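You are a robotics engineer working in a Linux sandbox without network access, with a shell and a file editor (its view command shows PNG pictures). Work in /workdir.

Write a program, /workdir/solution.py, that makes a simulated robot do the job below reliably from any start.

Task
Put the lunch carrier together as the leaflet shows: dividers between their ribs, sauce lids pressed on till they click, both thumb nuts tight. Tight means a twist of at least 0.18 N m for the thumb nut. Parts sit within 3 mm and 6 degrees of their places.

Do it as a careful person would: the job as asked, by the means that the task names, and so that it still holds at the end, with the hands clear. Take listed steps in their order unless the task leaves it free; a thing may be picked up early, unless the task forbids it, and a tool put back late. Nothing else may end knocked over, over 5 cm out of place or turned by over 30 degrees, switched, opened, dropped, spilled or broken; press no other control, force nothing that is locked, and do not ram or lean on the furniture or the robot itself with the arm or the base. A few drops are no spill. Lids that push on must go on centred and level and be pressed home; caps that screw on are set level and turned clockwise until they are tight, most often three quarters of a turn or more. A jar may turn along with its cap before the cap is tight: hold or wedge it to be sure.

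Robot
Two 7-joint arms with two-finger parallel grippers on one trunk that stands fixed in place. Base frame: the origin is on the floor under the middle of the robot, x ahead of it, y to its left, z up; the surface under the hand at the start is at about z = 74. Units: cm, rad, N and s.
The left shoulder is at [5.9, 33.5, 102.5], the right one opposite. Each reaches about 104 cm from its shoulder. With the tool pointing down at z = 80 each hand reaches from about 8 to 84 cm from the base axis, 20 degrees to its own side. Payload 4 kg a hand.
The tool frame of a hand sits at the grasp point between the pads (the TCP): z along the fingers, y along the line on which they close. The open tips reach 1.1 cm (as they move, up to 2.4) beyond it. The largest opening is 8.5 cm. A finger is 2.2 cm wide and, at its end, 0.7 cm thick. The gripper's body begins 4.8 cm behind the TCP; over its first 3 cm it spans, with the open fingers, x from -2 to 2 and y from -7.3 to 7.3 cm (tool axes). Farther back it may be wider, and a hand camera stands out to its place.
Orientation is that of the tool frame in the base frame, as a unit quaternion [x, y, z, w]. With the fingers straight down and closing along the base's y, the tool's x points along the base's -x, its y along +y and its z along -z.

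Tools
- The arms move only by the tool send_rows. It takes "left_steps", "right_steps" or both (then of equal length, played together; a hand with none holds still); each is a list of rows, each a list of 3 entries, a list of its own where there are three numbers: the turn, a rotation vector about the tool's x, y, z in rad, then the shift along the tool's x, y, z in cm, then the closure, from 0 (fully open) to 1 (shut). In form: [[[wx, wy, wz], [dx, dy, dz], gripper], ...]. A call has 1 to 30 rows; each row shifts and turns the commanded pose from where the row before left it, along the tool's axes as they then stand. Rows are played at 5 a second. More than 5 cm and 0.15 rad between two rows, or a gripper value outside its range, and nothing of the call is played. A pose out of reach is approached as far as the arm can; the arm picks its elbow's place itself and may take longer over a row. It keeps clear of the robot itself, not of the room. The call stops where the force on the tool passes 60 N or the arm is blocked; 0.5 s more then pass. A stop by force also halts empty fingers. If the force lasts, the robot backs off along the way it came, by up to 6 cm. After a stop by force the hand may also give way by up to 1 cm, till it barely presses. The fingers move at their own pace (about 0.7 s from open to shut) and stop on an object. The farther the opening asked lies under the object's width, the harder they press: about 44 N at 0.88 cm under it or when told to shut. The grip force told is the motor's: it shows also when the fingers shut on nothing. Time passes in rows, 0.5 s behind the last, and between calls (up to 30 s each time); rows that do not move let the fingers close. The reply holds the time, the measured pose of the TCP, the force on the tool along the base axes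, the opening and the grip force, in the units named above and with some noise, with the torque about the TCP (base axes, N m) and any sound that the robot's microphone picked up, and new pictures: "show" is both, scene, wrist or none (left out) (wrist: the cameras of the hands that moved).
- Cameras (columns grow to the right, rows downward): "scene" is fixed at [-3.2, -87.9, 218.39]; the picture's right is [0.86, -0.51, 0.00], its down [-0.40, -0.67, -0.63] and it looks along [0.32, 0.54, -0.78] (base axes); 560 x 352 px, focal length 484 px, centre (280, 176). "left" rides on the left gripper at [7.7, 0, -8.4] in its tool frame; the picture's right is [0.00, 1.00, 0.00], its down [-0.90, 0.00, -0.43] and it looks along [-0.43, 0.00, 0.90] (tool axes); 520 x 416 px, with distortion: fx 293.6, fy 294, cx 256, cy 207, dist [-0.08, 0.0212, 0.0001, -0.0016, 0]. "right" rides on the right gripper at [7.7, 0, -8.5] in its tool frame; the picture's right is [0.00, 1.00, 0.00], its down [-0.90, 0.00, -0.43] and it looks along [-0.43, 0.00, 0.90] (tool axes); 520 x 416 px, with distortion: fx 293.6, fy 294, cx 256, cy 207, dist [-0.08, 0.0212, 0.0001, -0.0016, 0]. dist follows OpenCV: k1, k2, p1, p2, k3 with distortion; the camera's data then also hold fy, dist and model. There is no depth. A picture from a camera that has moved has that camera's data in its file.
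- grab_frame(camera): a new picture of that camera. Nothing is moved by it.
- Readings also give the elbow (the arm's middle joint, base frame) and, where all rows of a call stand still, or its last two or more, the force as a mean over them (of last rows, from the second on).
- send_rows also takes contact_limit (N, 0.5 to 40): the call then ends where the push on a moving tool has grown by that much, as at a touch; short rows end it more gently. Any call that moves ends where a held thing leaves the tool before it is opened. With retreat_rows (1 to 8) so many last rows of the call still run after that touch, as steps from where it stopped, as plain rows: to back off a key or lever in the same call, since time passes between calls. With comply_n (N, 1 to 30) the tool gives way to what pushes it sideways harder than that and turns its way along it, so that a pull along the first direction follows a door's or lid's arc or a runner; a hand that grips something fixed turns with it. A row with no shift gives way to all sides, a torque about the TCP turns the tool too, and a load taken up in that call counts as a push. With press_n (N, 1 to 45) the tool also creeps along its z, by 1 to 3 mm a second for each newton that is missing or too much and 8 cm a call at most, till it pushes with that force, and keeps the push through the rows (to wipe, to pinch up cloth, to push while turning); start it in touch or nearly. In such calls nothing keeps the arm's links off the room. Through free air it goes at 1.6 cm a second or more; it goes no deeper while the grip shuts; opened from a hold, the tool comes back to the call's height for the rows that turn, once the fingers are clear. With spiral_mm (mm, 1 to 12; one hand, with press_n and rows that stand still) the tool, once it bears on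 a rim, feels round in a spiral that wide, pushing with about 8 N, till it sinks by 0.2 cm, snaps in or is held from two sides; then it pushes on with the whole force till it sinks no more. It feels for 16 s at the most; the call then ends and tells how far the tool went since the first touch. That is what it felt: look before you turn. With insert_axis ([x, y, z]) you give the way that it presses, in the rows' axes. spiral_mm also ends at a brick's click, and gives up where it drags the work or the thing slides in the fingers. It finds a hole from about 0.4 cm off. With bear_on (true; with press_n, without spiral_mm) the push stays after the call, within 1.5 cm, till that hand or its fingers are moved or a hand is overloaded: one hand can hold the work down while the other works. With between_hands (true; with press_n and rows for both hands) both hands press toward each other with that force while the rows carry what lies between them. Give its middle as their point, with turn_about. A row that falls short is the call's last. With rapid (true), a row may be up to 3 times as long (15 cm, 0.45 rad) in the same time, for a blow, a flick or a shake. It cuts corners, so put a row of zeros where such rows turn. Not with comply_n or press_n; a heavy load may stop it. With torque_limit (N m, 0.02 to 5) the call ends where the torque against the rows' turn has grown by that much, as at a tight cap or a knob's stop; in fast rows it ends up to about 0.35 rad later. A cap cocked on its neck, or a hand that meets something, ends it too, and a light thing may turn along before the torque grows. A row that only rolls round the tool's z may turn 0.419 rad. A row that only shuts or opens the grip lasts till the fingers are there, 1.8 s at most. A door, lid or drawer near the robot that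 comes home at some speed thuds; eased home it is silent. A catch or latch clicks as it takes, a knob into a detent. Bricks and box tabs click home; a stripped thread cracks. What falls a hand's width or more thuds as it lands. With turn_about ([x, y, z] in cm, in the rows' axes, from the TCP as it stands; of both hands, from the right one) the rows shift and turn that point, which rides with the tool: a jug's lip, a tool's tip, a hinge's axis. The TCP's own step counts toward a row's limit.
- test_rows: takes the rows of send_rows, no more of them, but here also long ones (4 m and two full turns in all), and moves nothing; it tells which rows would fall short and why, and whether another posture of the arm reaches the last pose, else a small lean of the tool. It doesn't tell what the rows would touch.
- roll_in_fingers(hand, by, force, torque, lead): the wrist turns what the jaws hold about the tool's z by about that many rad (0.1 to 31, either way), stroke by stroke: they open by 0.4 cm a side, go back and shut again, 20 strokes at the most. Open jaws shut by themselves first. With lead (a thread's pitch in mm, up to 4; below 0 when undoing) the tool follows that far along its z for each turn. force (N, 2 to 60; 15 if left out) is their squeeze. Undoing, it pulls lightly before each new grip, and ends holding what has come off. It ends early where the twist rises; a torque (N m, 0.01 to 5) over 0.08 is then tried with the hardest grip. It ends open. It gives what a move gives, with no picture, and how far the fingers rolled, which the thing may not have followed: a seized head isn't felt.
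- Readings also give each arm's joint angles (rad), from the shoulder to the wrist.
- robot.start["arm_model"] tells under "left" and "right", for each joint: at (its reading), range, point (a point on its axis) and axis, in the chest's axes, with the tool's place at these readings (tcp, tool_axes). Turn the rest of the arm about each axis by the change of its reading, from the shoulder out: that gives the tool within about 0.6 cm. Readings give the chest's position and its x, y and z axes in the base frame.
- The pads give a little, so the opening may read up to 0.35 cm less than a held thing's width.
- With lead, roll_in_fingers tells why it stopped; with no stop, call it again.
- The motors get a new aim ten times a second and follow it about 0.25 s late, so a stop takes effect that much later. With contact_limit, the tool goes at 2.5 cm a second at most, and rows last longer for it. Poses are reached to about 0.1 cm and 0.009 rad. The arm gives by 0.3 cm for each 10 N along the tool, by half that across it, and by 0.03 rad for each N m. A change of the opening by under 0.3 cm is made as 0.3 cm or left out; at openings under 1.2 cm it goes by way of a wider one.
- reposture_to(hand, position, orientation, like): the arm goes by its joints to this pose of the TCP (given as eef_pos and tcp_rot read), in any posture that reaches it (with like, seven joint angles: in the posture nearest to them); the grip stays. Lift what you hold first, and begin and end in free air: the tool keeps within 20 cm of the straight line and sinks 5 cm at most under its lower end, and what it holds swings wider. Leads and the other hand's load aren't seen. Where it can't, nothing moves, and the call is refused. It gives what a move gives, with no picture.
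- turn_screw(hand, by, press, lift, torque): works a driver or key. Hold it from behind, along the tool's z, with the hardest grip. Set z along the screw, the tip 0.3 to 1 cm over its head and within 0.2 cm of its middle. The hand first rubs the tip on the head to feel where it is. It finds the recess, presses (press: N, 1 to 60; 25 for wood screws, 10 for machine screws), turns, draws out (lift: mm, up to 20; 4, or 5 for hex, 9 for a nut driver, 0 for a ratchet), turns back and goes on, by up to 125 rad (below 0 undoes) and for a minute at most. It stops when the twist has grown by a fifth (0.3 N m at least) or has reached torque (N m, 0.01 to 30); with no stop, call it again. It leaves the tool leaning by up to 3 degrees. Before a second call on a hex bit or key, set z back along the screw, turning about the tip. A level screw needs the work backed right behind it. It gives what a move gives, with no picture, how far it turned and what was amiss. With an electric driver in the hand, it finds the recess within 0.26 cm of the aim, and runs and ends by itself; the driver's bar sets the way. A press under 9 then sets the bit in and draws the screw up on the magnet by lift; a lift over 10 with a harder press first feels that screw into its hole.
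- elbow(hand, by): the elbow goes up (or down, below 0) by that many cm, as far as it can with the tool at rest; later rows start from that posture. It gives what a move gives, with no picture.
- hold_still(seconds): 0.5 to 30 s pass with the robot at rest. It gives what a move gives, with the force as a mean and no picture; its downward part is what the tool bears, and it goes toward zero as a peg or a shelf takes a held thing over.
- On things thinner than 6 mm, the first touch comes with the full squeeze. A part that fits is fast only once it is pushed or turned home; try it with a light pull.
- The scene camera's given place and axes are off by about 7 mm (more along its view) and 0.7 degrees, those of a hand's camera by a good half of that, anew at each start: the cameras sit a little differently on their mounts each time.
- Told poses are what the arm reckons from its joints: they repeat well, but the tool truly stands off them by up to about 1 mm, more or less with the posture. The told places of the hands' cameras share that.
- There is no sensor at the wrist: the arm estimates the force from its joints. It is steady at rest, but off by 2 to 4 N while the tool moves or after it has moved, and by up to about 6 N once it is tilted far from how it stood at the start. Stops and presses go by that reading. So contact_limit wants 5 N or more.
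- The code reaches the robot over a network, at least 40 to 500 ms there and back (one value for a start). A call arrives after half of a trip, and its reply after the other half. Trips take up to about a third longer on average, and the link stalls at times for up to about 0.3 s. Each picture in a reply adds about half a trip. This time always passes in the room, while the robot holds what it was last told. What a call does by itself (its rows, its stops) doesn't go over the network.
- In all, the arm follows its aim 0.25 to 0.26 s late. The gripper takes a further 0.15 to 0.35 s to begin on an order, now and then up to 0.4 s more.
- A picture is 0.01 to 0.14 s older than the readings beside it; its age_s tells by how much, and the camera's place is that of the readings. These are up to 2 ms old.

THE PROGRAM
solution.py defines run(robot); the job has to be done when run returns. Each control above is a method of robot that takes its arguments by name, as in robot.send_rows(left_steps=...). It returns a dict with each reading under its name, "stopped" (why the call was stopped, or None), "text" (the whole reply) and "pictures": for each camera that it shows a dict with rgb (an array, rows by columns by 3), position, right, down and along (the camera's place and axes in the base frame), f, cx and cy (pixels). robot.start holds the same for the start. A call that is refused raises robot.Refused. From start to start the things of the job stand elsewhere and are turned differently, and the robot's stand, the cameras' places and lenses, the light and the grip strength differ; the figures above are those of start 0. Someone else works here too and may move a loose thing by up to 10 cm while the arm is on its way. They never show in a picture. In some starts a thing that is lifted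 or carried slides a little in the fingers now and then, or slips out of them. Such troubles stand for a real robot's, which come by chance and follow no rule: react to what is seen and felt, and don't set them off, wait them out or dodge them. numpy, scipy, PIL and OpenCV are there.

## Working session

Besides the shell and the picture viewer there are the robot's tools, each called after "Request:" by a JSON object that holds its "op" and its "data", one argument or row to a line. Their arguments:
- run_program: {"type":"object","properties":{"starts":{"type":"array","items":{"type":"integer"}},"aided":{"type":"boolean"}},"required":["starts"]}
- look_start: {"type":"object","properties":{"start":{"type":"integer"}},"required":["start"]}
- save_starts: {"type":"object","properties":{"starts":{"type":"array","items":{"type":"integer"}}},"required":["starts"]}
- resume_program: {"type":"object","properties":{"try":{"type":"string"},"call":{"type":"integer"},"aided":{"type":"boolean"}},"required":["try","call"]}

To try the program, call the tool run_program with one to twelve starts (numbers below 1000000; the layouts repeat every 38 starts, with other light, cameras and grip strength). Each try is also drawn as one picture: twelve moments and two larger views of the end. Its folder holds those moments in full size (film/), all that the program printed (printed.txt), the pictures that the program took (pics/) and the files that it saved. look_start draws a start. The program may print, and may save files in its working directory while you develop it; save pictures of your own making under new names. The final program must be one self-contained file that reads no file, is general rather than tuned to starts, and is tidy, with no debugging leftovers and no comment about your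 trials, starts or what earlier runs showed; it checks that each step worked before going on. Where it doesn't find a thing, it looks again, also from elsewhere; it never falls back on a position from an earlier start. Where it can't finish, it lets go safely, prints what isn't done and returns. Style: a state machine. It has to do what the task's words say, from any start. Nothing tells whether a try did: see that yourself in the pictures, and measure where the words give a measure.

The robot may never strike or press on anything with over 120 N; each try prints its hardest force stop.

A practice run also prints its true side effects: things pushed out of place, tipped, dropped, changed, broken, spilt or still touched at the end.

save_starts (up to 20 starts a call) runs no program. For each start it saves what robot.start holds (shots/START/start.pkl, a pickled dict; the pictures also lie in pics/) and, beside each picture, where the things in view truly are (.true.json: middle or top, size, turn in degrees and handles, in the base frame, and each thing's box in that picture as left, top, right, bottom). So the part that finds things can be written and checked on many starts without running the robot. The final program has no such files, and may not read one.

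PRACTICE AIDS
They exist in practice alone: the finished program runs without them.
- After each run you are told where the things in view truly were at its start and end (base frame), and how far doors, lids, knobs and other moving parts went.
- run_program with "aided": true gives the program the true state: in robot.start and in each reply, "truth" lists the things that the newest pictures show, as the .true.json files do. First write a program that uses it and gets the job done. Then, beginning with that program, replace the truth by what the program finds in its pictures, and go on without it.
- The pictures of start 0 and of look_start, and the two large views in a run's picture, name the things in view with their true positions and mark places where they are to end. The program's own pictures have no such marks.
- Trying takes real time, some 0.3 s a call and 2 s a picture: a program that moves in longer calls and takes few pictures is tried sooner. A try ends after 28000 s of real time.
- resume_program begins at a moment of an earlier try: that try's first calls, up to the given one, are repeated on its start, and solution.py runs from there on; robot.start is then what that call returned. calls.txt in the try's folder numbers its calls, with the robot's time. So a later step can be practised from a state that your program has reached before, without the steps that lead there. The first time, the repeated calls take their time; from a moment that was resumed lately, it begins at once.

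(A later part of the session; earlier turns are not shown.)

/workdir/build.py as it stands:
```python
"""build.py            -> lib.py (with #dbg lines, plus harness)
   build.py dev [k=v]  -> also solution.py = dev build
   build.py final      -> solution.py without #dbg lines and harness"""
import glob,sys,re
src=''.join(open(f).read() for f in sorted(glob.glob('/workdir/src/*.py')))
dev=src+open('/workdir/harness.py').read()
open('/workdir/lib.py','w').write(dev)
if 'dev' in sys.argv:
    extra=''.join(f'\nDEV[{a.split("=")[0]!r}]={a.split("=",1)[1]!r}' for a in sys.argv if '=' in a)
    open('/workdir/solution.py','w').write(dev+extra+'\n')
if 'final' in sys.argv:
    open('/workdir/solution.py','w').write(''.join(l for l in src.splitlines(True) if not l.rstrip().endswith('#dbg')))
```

Request:
{"op": "run_program", "data": {
  "starts": [0,10,14],
  "aided": true
}}

```text
start 0: the program ran to its end; ended at 313 s after 150 calls; force stops 0; side effects: none; picture: runs/010_start0/film.png
truly, at the start (base frame, cm): lunch carrier frame middle [61.8, 9.0, 83.8], turned -6.0 degrees; blue enamel pot middle [71.0, 29.5, 77.5], turned -45.0 degrees; steel pot lid middle [72.4, -11.1, 75.6], turned -90.0 degrees; pot divider middle [61.9, -25.6, 76.5], turned -90.0 degrees; white enamel pot middle [49.2, 47.1, 77.5], turned 120.0 degrees; steel pot lid middle [72.4, -25.6, 75.6], turned -90.0 degrees; pot divider middle [56.4, -25.6, 76.5], turned -90.0 degrees; red enamel pot middle [71.0, 44.2, 77.5], turned -45.0 degrees; steel pot lid middle [58.6, -11.1, 75.6], turned -90.0 degrees; yellow sauce cup middle [58.2, 33.0, 76.1], turned -90.0 degrees; orange sauce cup middle [58.2, 25.8, 76.1], turned -90.0 degrees; handle bar middle [48.6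, -12.6, 77.2], turned -90.0 degrees; yellow sauce lid middle [50.7, 25.8, 75.4], turned 180.0 degrees; thumb nut middle [51.3, -24.1, 75.6], turned 72.0 degrees; orange sauce lid middle [50.7, 33.0, 75.4], turned 180.0 degrees; thumb nut middle [49.4, -30.9, 75.6], turned -180.0 degrees
truly, at the end (base frame, cm): lunch carrier frame middle [52.9, 5.4, 83.8], turned -45.0 degrees; blue enamel pot middle [52.9, 5.4, 77.2], turned -44.0 degrees; steel pot lid middle [72.4, -11.1, 75.6], turned -90.0 degrees; pot divider middle [56.4, -13.9, 76.5], turned -64.0 degrees; white enamel pot middle [53.0, 5.3, 83.0], turned 135.0 degrees; steel pot lid middle [72.4, -25.6, 75.6], turned -90.0 degrees; red enamel pot middle [71.0, 44.2, 77.5], turned -45.0 degrees; steel pot lid middle [52.9, 5.5, 79.4], turned -119.0 degrees; yellow sauce cup middle [58.2, 33.0, 76.1], turned -90.0 degrees; orange sauce cup middle [58.2, 25.8, 76.1], turned -90.0 degrees; handle bar middle [48.6, -12.6, 77.2], turned -90.0 degrees; yellow sauce lid middle [50.7, 25.8, 75.4], turned 180.0 degrees; thumb nut middle [51.3, -24.1, 75.6], turned 72.0 degrees; orange sauce lid middle [50.7, 33.0, 75.4], turned 180.0 degrees; thumb nut middle [49.4, -30.9, 75.6], turned -180.0 degrees; pot lid board middle [62.4, -18.6, 75.1], turned -90.0 degrees
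^^^^^^^
  File "solution.py", line 987, in align
    self.travel(arm, self.sight(arm, part, held, base, hover, None), part, held)
    ~~~~~~~~~~~^^^^^^^^^^^^^^^^^^^^^^^^^^^^^^^^^^^^^^^^^^^^^^^^^^^^^^^^^^^^^^^^^
  File "solution.py", line 833, in travel
    self.route(arm, target, part, held)
    ~~~~~~~~~~^^^^^^^^^^^^^^^^^^^^^^^^^
  File "solution.py", line 849, in route
    raise Setback(f"{arm.name} arm stopped on its way: {arm.stopped}")
<run_path>.Setback: right arm stopped on its way: stopped in row 13 (right hand): the held thing left the tool; the commanded pose is now the measured one

start 10: the program ran to its end; ended at 269 s after 134 calls; force stops 0; side effects: vianda lid2 is still touched; picture: runs/010_start10/film.png
truly, at the start (base frame, cm): lunch carrier frame middle [70.3, 9.1, 83.8], turned -127.0 degrees; blue enamel pot middle [71.0, 29.5, 77.5], turned -45.0 degrees; steel pot lid middle [72.7, -10.5, 75.6], turned -90.0 degrees; pot divider middle [62.2, -25.0, 76.5], turned -90.0 degrees; white enamel pot middle [52.1, 47.5, 77.5], turned 70.0 degrees; steel pot lid middle [72.7, -25.0, 75.6], turned -90.0 degrees; pot divider middle [56.7, -25.0, 76.5], turned -90.0 degrees; red enamel pot middle [71.0, 44.2, 77.5], turned -45.0 degrees; steel pot lid middle [58.9, -10.5, 75.6], turned -90.0 degrees; yellow sauce cup middle [58.2, 33.0, 76.1], turned -90.0 degrees; orange sauce cup middle [58.2, 25.8, 76.1], turned -90.0 degrees; handle bar middle [48.9, -12.0, 77.2], turned -90.0 degrees; yellow sauce lid middle [50.7, 25.8, 75.4], turned 180.0 degrees; thumb nut middle [51.7, -25.1, 75.6], turned 139.0 degrees; orange sauce lid middle [50.7, 33.0, 75.4], turned 180.0 degrees; thumb nut middle [49.9, -31.9, 75.6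], turned -134.0 degrees
truly, at the end (base frame, cm): lunch carrier frame middle [55.9, 6.5, 83.8], turned -68.0 degrees; blue enamel pot middle [53.9, 5.1, 77.2], turned -46.0 degrees; steel pot lid middle [72.7, -10.5, 75.6], turned -90.0 degrees; white enamel pot middle [52.1, 47.5, 77.5], turned 70.0 degrees; steel pot lid middle [72.7, -25.0, 75.6], turned -90.0 degrees; pot divider middle [53.8, 5.2, 76.6], turned -46.0 degrees; red enamel pot middle [71.0, 44.2, 77.5], turned -45.0 degrees; steel pot lid middle [54.0, 6.4, 83.7], turned -124.0 degrees; yellow sauce cup middle [58.2, 33.0, 76.1], turned -90.0 degrees; orange sauce cup middle [58.2, 25.8, 76.1], turned -90.0 degrees; handle bar middle [48.9, -12.0, 77.2], turned -90.0 degrees; yellow sauce lid middle [50.7, 25.8, 75.4], turned 180.0 degrees; orange sauce lid middle [50.7, 33.0, 75.4], turned 180.0 degrees; pot lid board middle [62.7, -18.0, 75.1], turned -90.0 degrees; enamel pot board middle [62.7, 37.0, 74.4], turned -90.0 degrees; lunch carrier leaflet middle [94.7, 15.1, 87.3], turned -91.0 degrees
Traceback (most recent call last):
  File "solution.py", line 1123, in run
    g = dict(globals()); exec(open('/workdir/exp/' + DEV['script'] + '.py').read(), g); g['main'](robot)
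                                                                                        ~~~~~~~~~^^^^^^^
  File "<string>", line 18, in main
  File "solution.py", line 1028, in mount
    raise Setback("no entry")
<run_path>.Setback: no entry

start 14: the program ran to its end; ended at 365 s after 196 calls; force stops 0; side effects: none; picture: runs/010_start14/film.png
truly, at the start (base frame, cm): lunch carrier frame middle [69.8, 6.0, 83.8], turned 18.0 degrees; blue enamel pot middle [71.7, 30.2, 77.5], turned -48.0 degrees; steel pot lid middle [73.3, -12.1, 75.6], turned -91.0 degrees; pot divider middle [62.4, -26.3, 76.5], turned -91.0 degrees; white enamel pot middle [52.7, 48.5, 77.5], turned 59.0 degrees; steel pot lid middle [72.9, -26.5, 75.6], turned -91.0 degrees; pot divider middle [56.9, -26.2, 76.5], turned -91.0 degrees; red enamel pot middle [72.4, 44.9, 77.5], turned -48.0 degrees; steel pot lid middle [59.5, -11.7, 75.6], turned -91.0 degrees; yellow sauce cup middle [57.0, 33.4, 76.1], turned -91.0 degrees; orange sauce cup middle [58.8, 27.1, 76.1], turned -93.0 degrees; handle bar middle [49.4, -13.0, 77.2], turned -91.0 degrees; yellow sauce lid middle [50.5, 26.1, 75.4], turned -148.0 degrees; thumb nut middle [50.0, -25.5, 75.6], turned 179.0 degrees; orange sauce lid middle [51.6, 34.7, 75.4], turned 177.0 degrees; thumb nut middle [49.8, -31.3, 75.6], turned 179.0 degrees
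truly, at the end (base frame, cm): lunch carrier frame middle [53.1, 4.8, 83.8], turned -45.0 degrees; blue enamel pot middle [53.2, 4.9, 77.2], turned -45.0 degrees; steel pot lid middle [73.3, -12.1, 75.6], turned -91.0 degrees; white enamel pot middle [53.2, 4.8, 83.0], turned 135.0 degrees; steel pot lid middle [53.3, 4.9, 85.2], turned -75.0 degrees; red enamel pot middle [68.9, 41.2, 77.5], turned -48.0 degrees; steel pot lid middle [53.3, 4.9, 79.4], turned -120.0 degrees; yellow sauce cup middle [57.0, 33.4, 76.1], turned -91.0 degrees; orange sauce cup middle [58.8, 27.1, 76.1], turned -93.0 degrees; handle bar middle [49.4, -13.0, 77.2], turned -91.0 degrees; yellow sauce lid middle [50.5, 26.1, 75.4], turned -148.0 degrees; thumb nut middle [50.0, -25.5, 75.6], turned 179.0 degrees; orange sauce lid middle [51.6, 34.7, 75.4], turned 177.0 degrees; thumb nut middle [49.8, -31.3, 75.6], turned 179.0 degrees; enamel pot board middle [63.8, 38.1, 74.4], turned -93.0 degrees; blue school t-shirt middle [100.0, 52.4, 77.2], its own corners (two of the hem, then the upper outer ends) [[92.1, 51.9, 74.1], [99.3, 52.8, 74.1], [105.0, 42.6, 74.1], [94.6, 60.1, 74.1]], the middle of its top edge [108.4, 50.1, 74.5], 20% lying open
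^^^^^^^^^^
  File "solution.py", line 987, in align
    self.travel(arm, self.sight(arm, part, held, base, hover, None), part, held)
    ~~~~~~~~~~~^^^^^^^^^^^^^^^^^^^^^^^^^^^^^^^^^^^^^^^^^^^^^^^^^^^^^^^^^^^^^^^^^
  File "solution.py", line 833, in travel
    self.route(arm, target, part, held)
    ~~~~~~~~~~^^^^^^^^^^^^^^^^^^^^^^^^^
  File "solution.py", line 849, in route
    raise Setback(f"{arm.name} arm stopped on its way: {arm.stopped}")
<run_path>.Setback: left arm stopped on its way: stopped in row 6 (left hand): the held thing left the tool; the commanded pose is now the measured one
```

```bash
cd /workdir && wc -l src/*.py harness.py build.py exp/*.py && cat src/a_base.py src/b_shapes.py
```

```text
   80 src/a_base.py
  221 src/b_shapes.py
  166 src/c_edges.py
  100 src/d_fit.py
  188 src/f_arm.py
  302 src/g_job.py
   70 harness.py
   12 build.py
   24 exp/a.py
 1163 total
"""Assembles the three-tier lunch carrier with two arms and their hand cameras.

Lengths are in cm, angles in rad and forces in N.  A pose is a 4 x 4 matrix.  A part's own frame
has its origin in the middle of its underside, z up and x along its length.
"""
import itertools
import math

import cv2
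import numpy as np
from scipy.spatial.transform import Rotation

DEG = math.pi / 180
UP = np.array([0.0, 0.0, 1.0])
HANDS = ("left", "right")


# ---------------------------------------------------------------- poses

def unit(v):
    v = np.asarray(v, float)
    return v / np.maximum(np.linalg.norm(v, axis=-1, keepdims=True), 1e-9)


def rot(vector):
    return Rotation.from_rotvec(np.asarray(vector, float)).as_matrix()


def rotvec(matrix):
    return Rotation.from_matrix(matrix[:3, :3]).as_rotvec()


def pose(position=(0, 0, 0), matrix=None):
    T = np.eye(4)
    T[:3, 3] = position
    if matrix is not None:
        T[:3, :3] = matrix
    return T


def level(x=0.0, y=0.0, z=0.0, yaw=0.0):
    return pose((x, y, z), rot(UP * yaw))


def inv(T):
    return pose(-T[:3, :3].T @ T[:3, 3], T[:3, :3].T)


def apply(T, points):
    return np.asarray(points, float) @ T[:3, :3].T + T[:3, 3]


def moved(T, shift=(0, 0, 0), turn=(0, 0, 0)):
    """T shifted, and turned about its own origin, along the axes of its parent frame."""
    return pose(T[:3, 3] + shift, rot(turn) @ T[:3, :3])


def raised(T, height):
    return moved(T, UP * height)


def yaw_of(T):
    return math.atan2(T[1, 0], T[0, 0])


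def tilt_of(T):
    return math.acos(min(1.0, T[2, 2]))


def wrap(angle, period=2 * math.pi):
    return (angle + period / 2) % period - period / 2


def apart(A, B):
    """Distance between two poses, seen from above."""
    return float(np.linalg.norm(A[:2, 3] - B[:2, 3]))


def heading(angle):
    return np.array([math.cos(angle), math.sin(angle), 0.0])


# ---------------------------------------------------------------- shapes of the parts

class Shape:
    """Sample points along the edges of a part, and the solids that can hide such points.

    Each sample has a tangent, the normals of the two faces that meet there, a side ("out") and
    whether that side is brighter (+1), darker (-1) or either (0).  A "border" sample counts only
    where one of its faces is turned away.  On round bars the sample lies on the axis and the
    visible edge runs "beside" it.
    """
    FIELDS = ("point", "tangent", "face_a", "face_b", "out", "beside", "bright", "border", "group")

    def __init__(self):
        self.rows, self.solids, self.groups = [], [], []

    def _add(self, name, point, tangent, face_a, face_b, out, beside=0.0, bright=0, border=False):
        if name not in self.groups:
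            self.groups.append(name)
        vectors = [np.broadcast_to(np.asarray(v, float), point.shape)
                   for v in (point, tangent, face_a, face_b, out)]
        scalars = [np.full(len(point), v) for v in (float(beside), bright, border or bright > 0, self.groups.index(name))]
        self.rows.append(vectors + scalars)

    @staticmethod
    def _arc(radius, z, x, count, span):
        angle = span[0] + (np.arange(count) + 0.5) * (span[1] - span[0]) / count
        radial = np.stack([np.cos(angle), np.sin(angle), 0 * angle], 1)
        return radial * radius + (x, 0, z), np.cross(UP, radial), radial

    def circle(self, name, radius, z, count, x=0.0, hole=False, foot=False, bright=0, border=False,
               span=(0, 2 * math.pi)):
        point, tangent, radial = self._arc(radius, z, x, count, span)
        side = -radial if hole else radial
        self._add(name, point, tangent, -UP if foot else UP, side, side, bright=bright, border=border)

    def line(self, name, start, end, count, face_a, face_b, bright=0):
        start, end = np.asarray(start, float), np.asarray(end, float)
        point = start + ((np.arange(count) + 0.5) / count)[:, None] * (end - start)
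        self._add(name, point, unit(end - start), face_a, face_b, face_b, bright=bright)

    def bar(self, name, start, end, radius, count, bright=0):
        start, end = np.asarray(start, float), np.asarray(end, float)
        point = start + ((np.arange(count) + 0.5) / count)[:, None] * (end - start)
        for beside in (-radius, radius):
            self._add(name, point, unit(end - start), 0, 0, 0, beside, bright)

    def done(self):
        for k, field in enumerate(self.FIELDS):
            setattr(self, field, np.concatenate([row[k] for row in self.rows]))
        slim = np.abs(self.beside) < 0.9
        self.balls, self.radii = self.point[slim], np.abs(self.beside[slim])
        self.box = np.array([(self.balls - self.radii[:, None]).min(0) * (1, 1, 0),
                             (self.balls + self.radii[:, None]).max(0)])
        return self


X, Y = np.eye(3)[:2]
ROD_X, ROD_TOP = 6.6, 19.6
FRAME_FLOOR = 0.45
POT_RIM, POT_TOP, POT_FLOOR, EAR_TOP, RIB_TOP, RING_X = 5.17, 5.5, 0.3, 4.88, 3.3, 2.4
LID_TOP, KNOB_TOP = 1.6, 1.45
DIVIDER_TOP, CUP_TOP, CAP_TOP, NUT_TOP, GRIP_Z = 3.4, 2.6, 1.15, 1.6, 4.0


def pot_shape():
    s = Shape()
    s.circle("rim", 5.31, 5.4, 64, border=True)
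    s.circle("rim", 5.05, 5.4, 64, hole=True, border=True)
    s.circle("rim", 5.04, 5.26, 64, hole=True, foot=True, bright=1)
    for side, turn in ((1, 0.0), (-1, math.pi)):
        s.circle("ear", 1.055, EAR_TOP, 20, side * ROD_X, span=(turn - 2.2, turn + 2.2))
        s.circle("ear", 0.472, EAR_TOP, 16, side * ROD_X, hole=True)
        for y in (-0.78, 0.78):
            s.line("ear", (side * 5.45, y, EAR_TOP), (side * 5.85, y, EAR_TOP), 2, UP, np.sign(y) * Y)
        s.solids.append(("disc", side * ROD_X, 1.0, EAR_TOP - 0.1))
        s.solids.append(("disc", side * 5.6, 0.8, EAR_TOP - 0.1))
    s.bar("wall", (0, 0, 0.6), (0, 0, 4.8), 5.28, 8)
    s.circle("wall", 5.26, 0.0, 48, foot=True)
    s.solids += [("wall", 0.0, 5.15, 0.0, 5.35), ("disc", 0.0, 5.1, 0.1)]
    return s.done()


def lid_shape():
    s = Shape()
    s.circle("rim", 5.41, LID_TOP, 56)
    s.circle("rim", 4.69, LID_TOP, 48, hole=True)
    s.circle("knob", 0.98, KNOB_TOP, 24, bright=1)
    s.circle("knob", 0.98, 0.29, 24, foot=True, bright=1)
    s.bar("knob", (0, 0, 0.4), (0, 0, 1.4), 0.98, 4, bright=1)
    s.solids += [("wall", 0.0, 4.7, 0.0, 1.55), ("disc", 0.0, 4.7, 0.05), ("wall", 0.0, 0.8, 0.0, 1.4)]
    return s.done()


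def bar_shape():
    s = Shape()
    for side in (-1, 1):
        s.line("plate", (-7.8, side * 1.19, 0.37), (7.8, side * 1.19, 0.37), 26, UP, side * Y)
        s.line("plate", (side * 7.8, -1.19, 0.37), (side * 7.8, 1.19, 0.37), 8, UP, side * X)
        s.circle("hole", 0.49, 0.37, 12, side * ROD_X, hole=True)
        s.bar("leg", (side * 2.8, 0, 0.7), (side * 2.8, 0, 3.0), 0.29, 4)
    s.bar("grip", (-2.05, 0, GRIP_Z), (2.05, 0, GRIP_Z), 0.76, 10, bright=1)
    s.solids += [("box", (-2.0, -0.7, 3.3), (2.0, 0.7, 4.7)), ("box", (-7.7, -1.1, 0.0), (7.7, 1.1, 0.2))]
    return s.done()


def frame_shape():
    s = Shape()
    for side, turn in ((1, 0.0), (-1, math.pi)):
        x = side * ROD_X
        s.circle("rim", 5.61, FRAME_FLOOR, 26, span=(turn + 0.22, turn + math.pi - 0.22))
        s.line("tab", (side * 7.77, -1, FRAME_FLOOR), (side * 7.77, 1, FRAME_FLOOR), 5, UP, side * X)
        for y in (-1.05, 1.05):
            s.line("tab", (side * 5.7, y, FRAME_FLOOR), (side * 7.77, y, FRAME_FLOOR), 5, UP, np.sign(y) * Y)
        s.bar("rod", (x, 0, 1.0), (x, 0, ROD_TOP - 1.5), 0.385, 22)
        s.bar("tip", (x, 0, ROD_TOP - 1.2), (x, 0, ROD_TOP - 0.2), 0.4, 5)
        s.circle("tip", 0.31, ROD_TOP, 12, x)
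        s.solids += [("wall", x, 0.25, 0.0, ROD_TOP - 0.1)]
    return s.done()


def cup_shape():
    s = Shape()
    s.circle("rim", 1.98, CUP_TOP, 32)
    s.circle("rim", 1.68, CUP_TOP, 32, hole=True)
    s.bar("wall", (0, 0, 0.3), (0, 0, 2.4), 1.98, 6)
    s.circle("wall", 1.98, 0.0, 32, foot=True)
    s.solids += [("wall", 0.0, 1.85, 0.0, 2.55), ("disc", 0.0, 1.85, 0.1)]
    return s.done()


def cap_shape():
    s = Shape()
    s.circle("rim", 2.095, CAP_TOP, 40)
    s.circle("wall", 2.095, 0.52, 40, foot=True)
    s.solids += [("disc", 0.0, 2.0, 1.05), ("disc", 0.0, 2.0, 0.6)]
    return s.done()


def nut_shape():
    s = Shape()
    s.circle("rim", 1.26, NUT_TOP, 32, bright=1)
    s.circle("wall", 1.26, 0.4, 32, foot=True, bright=1)
    s.bar("wall", (0, 0, 0.5), (0, 0, 1.5), 1.26, 5, bright=1)
    s.circle("hole", 0.41, NUT_TOP, 12, hole=True, bright=-1)
    s.solids += [("disc", 0.0, 1.15, 1.5), ("wall", 0.0, 1.15, 0.4, 1.5)]
    return s.done()


def divider_shape():
    s = Shape()
    for side in (-1, 1):
        y, x = side * 0.145, side * 4.87
        s.line("top", (-4.87, y, DIVIDER_TOP), (4.87, y, DIVIDER_TOP), 20, UP, side * Y)
        s.line("foot", (-4.87, y, 0), (4.87, y, 0), 14, -UP, side * Y)
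        s.line("end", (x, -0.145, DIVIDER_TOP), (x, 0.145, DIVIDER_TOP), 2, UP, side * X)
        for face in (-1, 1):
            s.line("end", (x, face * 0.145, 0.1), (x, face * 0.145, DIVIDER_TOP), 7, side * X, face * Y)
    s.solids.append(("box", (-4.8, -0.1, 0.05), (4.8, 0.1, 3.3)))
    return s.done()


def open_hand_shape():
    """The edges of the open hand that its own camera sees against the room, in the tool frame."""
    s = Shape()
    for side in (-1, 1):
        y = side * 4.275
        s.line("pad", (-1.1, y, -2.4), (-1.1, y, 0.8), 14, -X, -side * Y, bright=1)
        s.line("pad", (-0.7, y, 1.1), (0.7, y, 1.1), 8, UP, -side * Y, bright=1)
        s.line("tip", (0.9, side * 4.35, 1.1), (0.9, side * 4.8, 1.1), 4, UP, X, bright=1)
        s.line("body", (1.0, side * 0.85, -4.8), (1.0, side * 1.45, -4.8), 8, UP, X, bright=1)
    return s.done()


SHAPES = dict(pot=pot_shape(), lid=lid_shape(), bar=bar_shape(), frame=frame_shape(), cup=cup_shape(),
              cap=cap_shape(), nut=nut_shape(), divider=divider_shape())
OPEN_HAND = open_hand_shape()


def tip_reach(gap):
    """How far the finger tips stand beyond the TCP at this opening."""
    return math.sqrt(5.67 ** 2 - (gap / 2 - 0.544) ** 2) - 3.19


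def finger_boxes(gap):
    """Boxes in the tool frame that enclose the fingers and their links."""
    tip, half = tip_reach(gap), gap / 2
    spans = [(1.2, half - 0.08, half + 1.5, tip - 3.9, tip + 0.1),
             (1.6, half - 0.08, half + 2.9, tip - 5.8, tip - 3.4),
             (2.1, 0.0, max(6.6, half + 3.3), -9.0, tip - 5.2)]
    boxes = [("box", (-x, min(s * y0, s * y1), z0), (x, max(s * y0, s * y1), z1))
             for x, y0, y1, z0, z1 in spans for s in (-1, 1)]
    return boxes + [("box", (-3.2, -4.0, -10.0), (3.2, 4.0, -4.6))]


def hidden(points, eye, solids):
    """Which points one of the solids hides from the eye (all in the solids' frame)."""
    ray = eye - points
    near = 0.12 / np.linalg.norm(ray, axis=1)
    ray = np.where(np.abs(ray) < 1e-9, 1e-9, ray)
    found = np.zeros(len(points), bool)
    for kind, *size in solids:
        if kind == "box":
            a, b = (size[0] - points) / ray, (size[1] - points) / ray
            enter, leave = np.minimum(a, b).max(1), np.maximum(a, b).min(1)
            found |= (leave > np.maximum(enter, near)) & (enter < 1)
            continue
        flat = points[:, :2] - (size[0], 0)
        if kind == "disc":
            t = (size[2] - points[:, 2]) / ray[:, 2]
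            radial = np.linalg.norm(flat + t[:, None] * ray[:, :2], axis=1)
            found |= (t > near) & (t < 1) & (radial < size[1])
        else:
            a, b = (ray[:, :2] ** 2).sum(1), (flat * ray[:, :2]).sum(1)
            square = b * b - a * ((flat ** 2).sum(1) - size[1] ** 2)
            for root in (-1, 1):
                t = (root * np.sqrt(np.maximum(square, 0)) - b) / a
                z = points[:, 2] + t * ray[:, 2]
                found |= (square > 0) & (t > near) & (t < 1) & (z > size[2]) & (z < size[3])
    return found
```

```bash
cd /workdir && cat src/c_edges.py src/d_fit.py
```

```text
# ---------------------------------------------------------------- pictures and the edges in them

MOUNT = pose((7.68, 0.0, -8.44), np.array([[0.0, -0.9028, -0.43], [1.0, 0.0, 0.0], [0.0, -0.43, 0.9028]]))


def sample(image, pixel, order=cv2.INTER_LINEAR):
    """The image's values at a two-dimensional array of pixels."""
    pixel = pixel.astype(np.float32)
    return cv2.remap(image, pixel[..., 0], pixel[..., 1], order, borderMode=cv2.BORDER_REPLICATE)


def doubled(normal):
    """The doubled angle of edge normals as vectors, so that opposite normals count alike."""
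    return np.stack([normal[..., 0] ** 2 - normal[..., 1] ** 2, 2 * normal[..., 0] * normal[..., 1]], -1)


def edge_field(lab):
    """For each pixel the doubled edge normal, about 1 long on a clear edge and 0 away from edges."""
    gx, gy = (cv2.Scharr(lab, cv2.CV_32F, *order, scale=1 / 32) for order in ((1, 0), (0, 1)))
    field = np.stack([(gx * gx - gy * gy).sum(2), 2 * (gx * gy).sum(2)], -1)
    power = np.linalg.norm(field, axis=2)
    nearby = cv2.dilate(power, np.ones((3, 3), np.uint8))
    return field * (power / (nearby + 4.0) / (nearby + 1e-6))[..., None]


class Camera:
    """A hand camera's lens, and its true place on the tool as far as that is known."""

    def __init__(self, picture):
        self.lens = {key: picture[key] for key in ("f", "fy", "cx", "cy", "dist")}
        self.size = np.array(picture["rgb"].shape[1::-1])
        self.mount = MOUNT.copy()


class Viewpoint:
    """A hand camera at one pose and opening of its hand, with a list of what that hand holds."""

    def __init__(self, camera, tool, gap, load=()):
        self.camera, self.tool, self.gap, self.load = camera, tool, gap, load
        self.fingers = finger_boxes(gap)

    @property
    def place(self):
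        return self.tool @ self.camera.mount

    def project(self, points):
        """Pixels of points given in the base frame; points behind the camera land far outside."""
        p = self.camera.lens
        local = apply(inv(self.place), points)
        depth = np.maximum(local[..., 2], 1e-3)
        x, y = np.clip(local[..., 0] / depth, -3, 3), np.clip(local[..., 1] / depth, -3, 3)
        k1, k2, p1, p2, _ = p["dist"]
        r2 = x * x + y * y
        bend = 1 + k1 * r2 + k2 * r2 * r2
        u = p["f"] * (x * bend + 2 * p1 * x * y + p2 * (r2 + 2 * x * x)) + p["cx"]
        v = p["fy"] * (y * bend + 2 * p2 * x * y + p1 * (r2 + 2 * y * y)) + p["cy"]
        return np.stack([u, v], -1)

    def shows(self, points, others=()):
        """Which points are inside the picture and behind neither the fingers nor other parts."""
        pixel = self.project(points)
        seen = ((pixel > 3) & (pixel < self.camera.size - 4)).all(-1)
        seen &= ~hidden(apply(inv(self.tool), points), self.camera.mount[:3, 3], self.fingers)
        for shape, place in [*others, *self.load]:
            back = inv(place)
            seen &= ~hidden(apply(back, points), apply(back, self.place[:3, 3]), shape.solids)
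        return seen


class View(Viewpoint):
    """A viewpoint with its picture."""

    def __init__(self, camera, rgb, tool, gap):
        super().__init__(camera, tool, gap)
        self.rgb = rgb
        smooth = cv2.GaussianBlur(rgb.astype(np.float32) / 255, (0, 0), 0.6)
        self.lab = cv2.cvtColor(smooth, cv2.COLOR_RGB2Lab)
        self.fields = {}

    def field(self, blur):
        if blur not in self.fields:
            self.fields[blur] = cv2.GaussianBlur(edge_field(self.lab), (0, 0), blur) * (0.5 + 1.2 * blur)
        return self.fields[blur]


def view_of(camera, picture, tcp, gap):
    """The camera's told axes give the tool's turn more finely than the readings do."""
    axes = np.stack([picture["right"], picture["down"], picture["along"]], 1)
    turn = Rotation.from_matrix(axes @ MOUNT[:3, :3].T).as_matrix()
    return View(camera, picture["rgb"], pose(tcp, turn), gap)


def outline(shape, eye):
    """The samples' places, outward sides and visibility from the eye, all in the part's frame."""
    sight = shape.point - eye
    across = sight - shape.tangent * (sight * shape.tangent).sum(1, keepdims=True)
    distance = np.maximum(np.linalg.norm(across, axis=1), 1e-6)
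    ratio = np.clip(shape.beside / distance, -1, 1)
    side = np.cross(shape.tangent, across) / distance[:, None]
    shift = side * np.sqrt(1 - ratio ** 2)[:, None] - across * (ratio / distance)[:, None]
    point = shape.point + shape.beside[:, None] * shift
    round_bar = shape.beside != 0
    faces_a, faces_b = (sight * shape.face_a).sum(1) < 0, (sight * shape.face_b).sum(1) < 0
    visible = np.where(round_bar, np.abs(ratio) < 0.95, faces_a | faces_b)
    visible &= round_bar | ~shape.border | (faces_a != faces_b)
    out = np.where(round_bar[:, None], shift * np.sign(shape.beside)[:, None],
                   np.where((faces_b & ~faces_a)[:, None], shape.face_a, shape.out))
    return point, out, visible & ~hidden(point, eye, shape.solids)


class Trace:
    """Where the visible edges of a part at pose T should run in one view."""
    STEP = 0.5

    def __init__(self, view, shape, T, others=(), groups=None):
        point, out, visible = outline(shape, apply(inv(T), view.place[:3, 3]))
        if groups:
            visible &= np.isin(np.array(shape.groups)[shape.group], groups)
        world = apply(T, point)
        visible &= view.shows(world, others)
        pixel = view.project(world + np.vstack([np.zeros(3), 0.01 * np.eye(3)])[:, None])
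        flow = np.moveaxis(pixel[1:] - pixel[0], 0, 1) / 0.01
        along = np.einsum("nk,nkd->nd", shape.tangent @ T[:3, :3].T, flow)
        visible &= np.linalg.norm(along, axis=1) > 1.5
        self.view, self.world, self.pixel, self.flow = view, world[visible], pixel[0][visible], flow[visible]
        self.along, self.bright = unit(along[visible]), shape.bright[visible]
        self.group = np.array(shape.groups)[shape.group[visible]]
        normal = self.along[:, ::-1] * (1, -1)
        # Pixels across the edge for each cm that the sample moves along the base axes.
        slope = np.einsum("nkd,nd->nk", self.flow, normal)
        flip = np.where((slope * (out[visible] @ T[:3, :3].T)).sum(1) < 0, -1.0, 1.0)[:, None]
        self.normal, self.slope = normal * flip, slope * flip

    def __len__(self):
        return len(self.pixel)

    def votes(self, shifts, blur):
        """For each shift of the part, how many samples then lie on an edge of their direction."""
        pixel = self.pixel + np.einsum("sk,nkd->snd", shifts, self.flow)
        agreement = (sample(self.view.field(blur), pixel) * doubled(self.normal)).sum(2)
        return np.clip(agreement, -0.2, 1.0).sum(1)

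    def match(self, width):
        """Offset in pixels of the likeliest edge from each sample, and the trust in it."""
        offsets = np.arange(-2.5 * width - 1.5, 2.5 * width + 1.6, self.STEP)
        line = self.pixel[:, None] + offsets[None, :, None] * self.normal[:, None]
        left, middle, right = (sample(self.view.lab, line + k * self.along[:, None], cv2.INTER_CUBIC)
                               for k in (-1, 0, 1))
        mean, offsets = (left + middle + right) / 3, offsets[1:-1]
        change = mean[:, 2:] - mean[:, :-2]
        bright = self.bright[:, None]
        s = np.where(bright != 0, change[..., 0] * bright, np.linalg.norm(change, axis=2))
        s = np.maximum(s - np.linalg.norm(right - left, axis=2)[:, 1:-1] / 4, 0.0)
        peak = np.zeros(s.shape, bool)
        peak[:, 1:-1] = (s[:, 1:-1] >= s[:, :-2]) & (s[:, 1:-1] > s[:, 2:])
        merit = peak * s / (s + 6) * np.exp(-0.5 * (offsets / width) ** 2)
        best, row = np.clip(merit.argmax(1), 1, s.shape[1] - 2), np.arange(len(s))
        a, b, c = s[row, best - 1], s[row, best], s[row, best + 1]
        offset = offsets[best] + self.STEP * np.clip(0.5 * (a - c) / np.minimum(a - 2 * b + c, -1e-6), -1, 1)
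        return offset, peak[row, best] * b * b / (b * b + 9) / (1 + (offset / (0.9 * width)) ** 2) ** 2

    def motion(self, centre):
        """Pixels across the edges for a shift of the part, and for a turn about the centre."""
        return np.hstack([self.slope, np.cross(self.world - centre, self.slope)])


# ---------------------------------------------------------------- fitting shapes to pictures

PIXEL_NOISE = 1.5


def traces(views, shape, T, others=(), groups=None):
    found = (Trace(view, shape, T, others, groups) for view in views)
    return [trace for trace in found if len(trace) >= 4]


def grid(reach, step):
    """All shifts within the given reach along x, y and z."""
    axes = [step * np.arange(-round(r / step), round(r / step) + 1) for r in reach]
    return np.stack(np.meshgrid(*axes), -1).reshape(-1, 3)


def search(views, shape, starts, shifts, blur, others=(), groups=None):
    """The pose whose edges agree best with the views, among all shifts of the starting poses."""
    best, best_score = starts[0], -np.inf
    for T in starts:
        seen = traces(views, shape, T, others, groups)
        if seen:
            score = sum(trace.votes(shifts, blur) for trace in seen) / (sum(map(len, seen)) + 20)
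            if score.max() > best_score:
                best, best_score = moved(T, shifts[score.argmax()]), score.max()
    return best


class Fit:
    """A part's pose refined on the views' edges.

    The spread tells how far the pose may be from the prior: sideways, in height, tilt and yaw.
    The support is the share of the visible samples that then lie on an edge.
    """

    def __init__(self, views, shape, T, spread, others=(), groups=None, prior=None, widths=(3, 2, 1.5, 1, 1)):
        prior = T if prior is None else prior
        stiffness = np.array(spread, float)[[0, 0, 1, 2, 2, 3]] ** -2
        for width in np.repeat(widths, 2):
            error = np.hstack([prior[:3, 3] - T[:3, 3], rotvec(prior @ inv(T))])
            normal, pull = np.diag(stiffness), stiffness * error
            trust, names = [np.zeros(0)], [np.zeros(0, str)]
            for trace in traces(views, shape, T, others, groups):
                offset, weight = trace.match(width)
                J = trace.motion(T[:3, 3]) / PIXEL_NOISE
                normal += J.T @ (J * weight[:, None])
                pull += J.T @ (weight * offset) / PIXEL_NOISE
                trust.append(weight)
                names.append(trace.group)
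            step = np.linalg.solve(normal, pull)
            T = moved(T, step[:3], step[3:])
        self.T, self.trust, self.names = T, np.concatenate(trust), np.concatenate(names)
        self.doubt = np.sqrt(np.diag(np.linalg.inv(normal)))

    def support(self, *groups):
        trust = self.trust[np.isin(self.names, groups)] if groups else self.trust
        return float(trust.sum() / (len(trust) + 4))


def finger_view(views):
    """A view in the tool frame in which the dark open fingers stand out against a bright blur."""
    merged = View(views[0].camera, np.percentile([view.rgb for view in views], 85, axis=0), np.eye(4), views[0].gap)
    merged.fingers = []
    return merged


def calibrate_on_fingers(fingers):
    """Shifts the camera on its tool to where it sees its own fingers.  Returns the support."""
    for reach, step, blur in ((1.5, 0.15, 3.0), (0.4, 0.05, 1.5)):
        T = search([fingers], OPEN_HAND, [np.eye(4)], grid((reach, reach, 1.4 * reach), step), blur)
        fingers.camera.mount = inv(T) @ fingers.camera.mount
    fit = Fit([fingers], OPEN_HAND, np.eye(4), (1, 1, 1e-5, 1e-5))
    fingers.camera.mount = inv(fit.T) @ fingers.camera.mount
    return fit.support()


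def calibrate_on_parts(fingers, views, items):
    """Adjusts the camera's mount together with the poses of the (shape, pose) items it has seen."""
    camera, poses = fingers.camera, [T for _, T in items]
    stiffness = np.array([1.0] * 3 + [0.02 ** -2] * 3 + [1, 1, 1, 100, 100, 100] * len(items))
    for width in (3, 3, 2, 2, 1.5, 1.5, 1.2, 1.2):
        normal, pull = np.diag(stiffness), np.zeros(len(stiffness))
        seen = [(Trace(fingers, OPEN_HAND, np.eye(4)), None, 4.0)]
        for k, (shape, _) in enumerate(items):
            others = [(other, T) for j, ((other, _), T) in enumerate(zip(items, poses))
                      if j != k and apart(T, poses[k]) < 18]
            seen += [(trace, k, 1.0) for trace in traces(views, shape, poses[k], others)]
        for trace, k, share in seen:
            offset, weight = trace.match(width)
            J = np.zeros((len(trace), len(stiffness)))
            J[:, :6] = -trace.motion(trace.view.place[:3, 3]) @ np.kron(np.eye(2), trace.view.tool[:3, :3])
            if k is not None:
                J[:, 6 * k + 6:6 * k + 12] = trace.motion(poses[k][:3, 3])
            normal += J.T @ (J * (share * weight)[:, None])
            pull += J.T @ (share * weight * offset)
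        step = np.linalg.solve(normal, pull).reshape(-1, 2, 3)
        camera.mount = moved(camera.mount, *step[0])
        poses = [moved(T, *change) for T, change in zip(poses, step[1:])]
```

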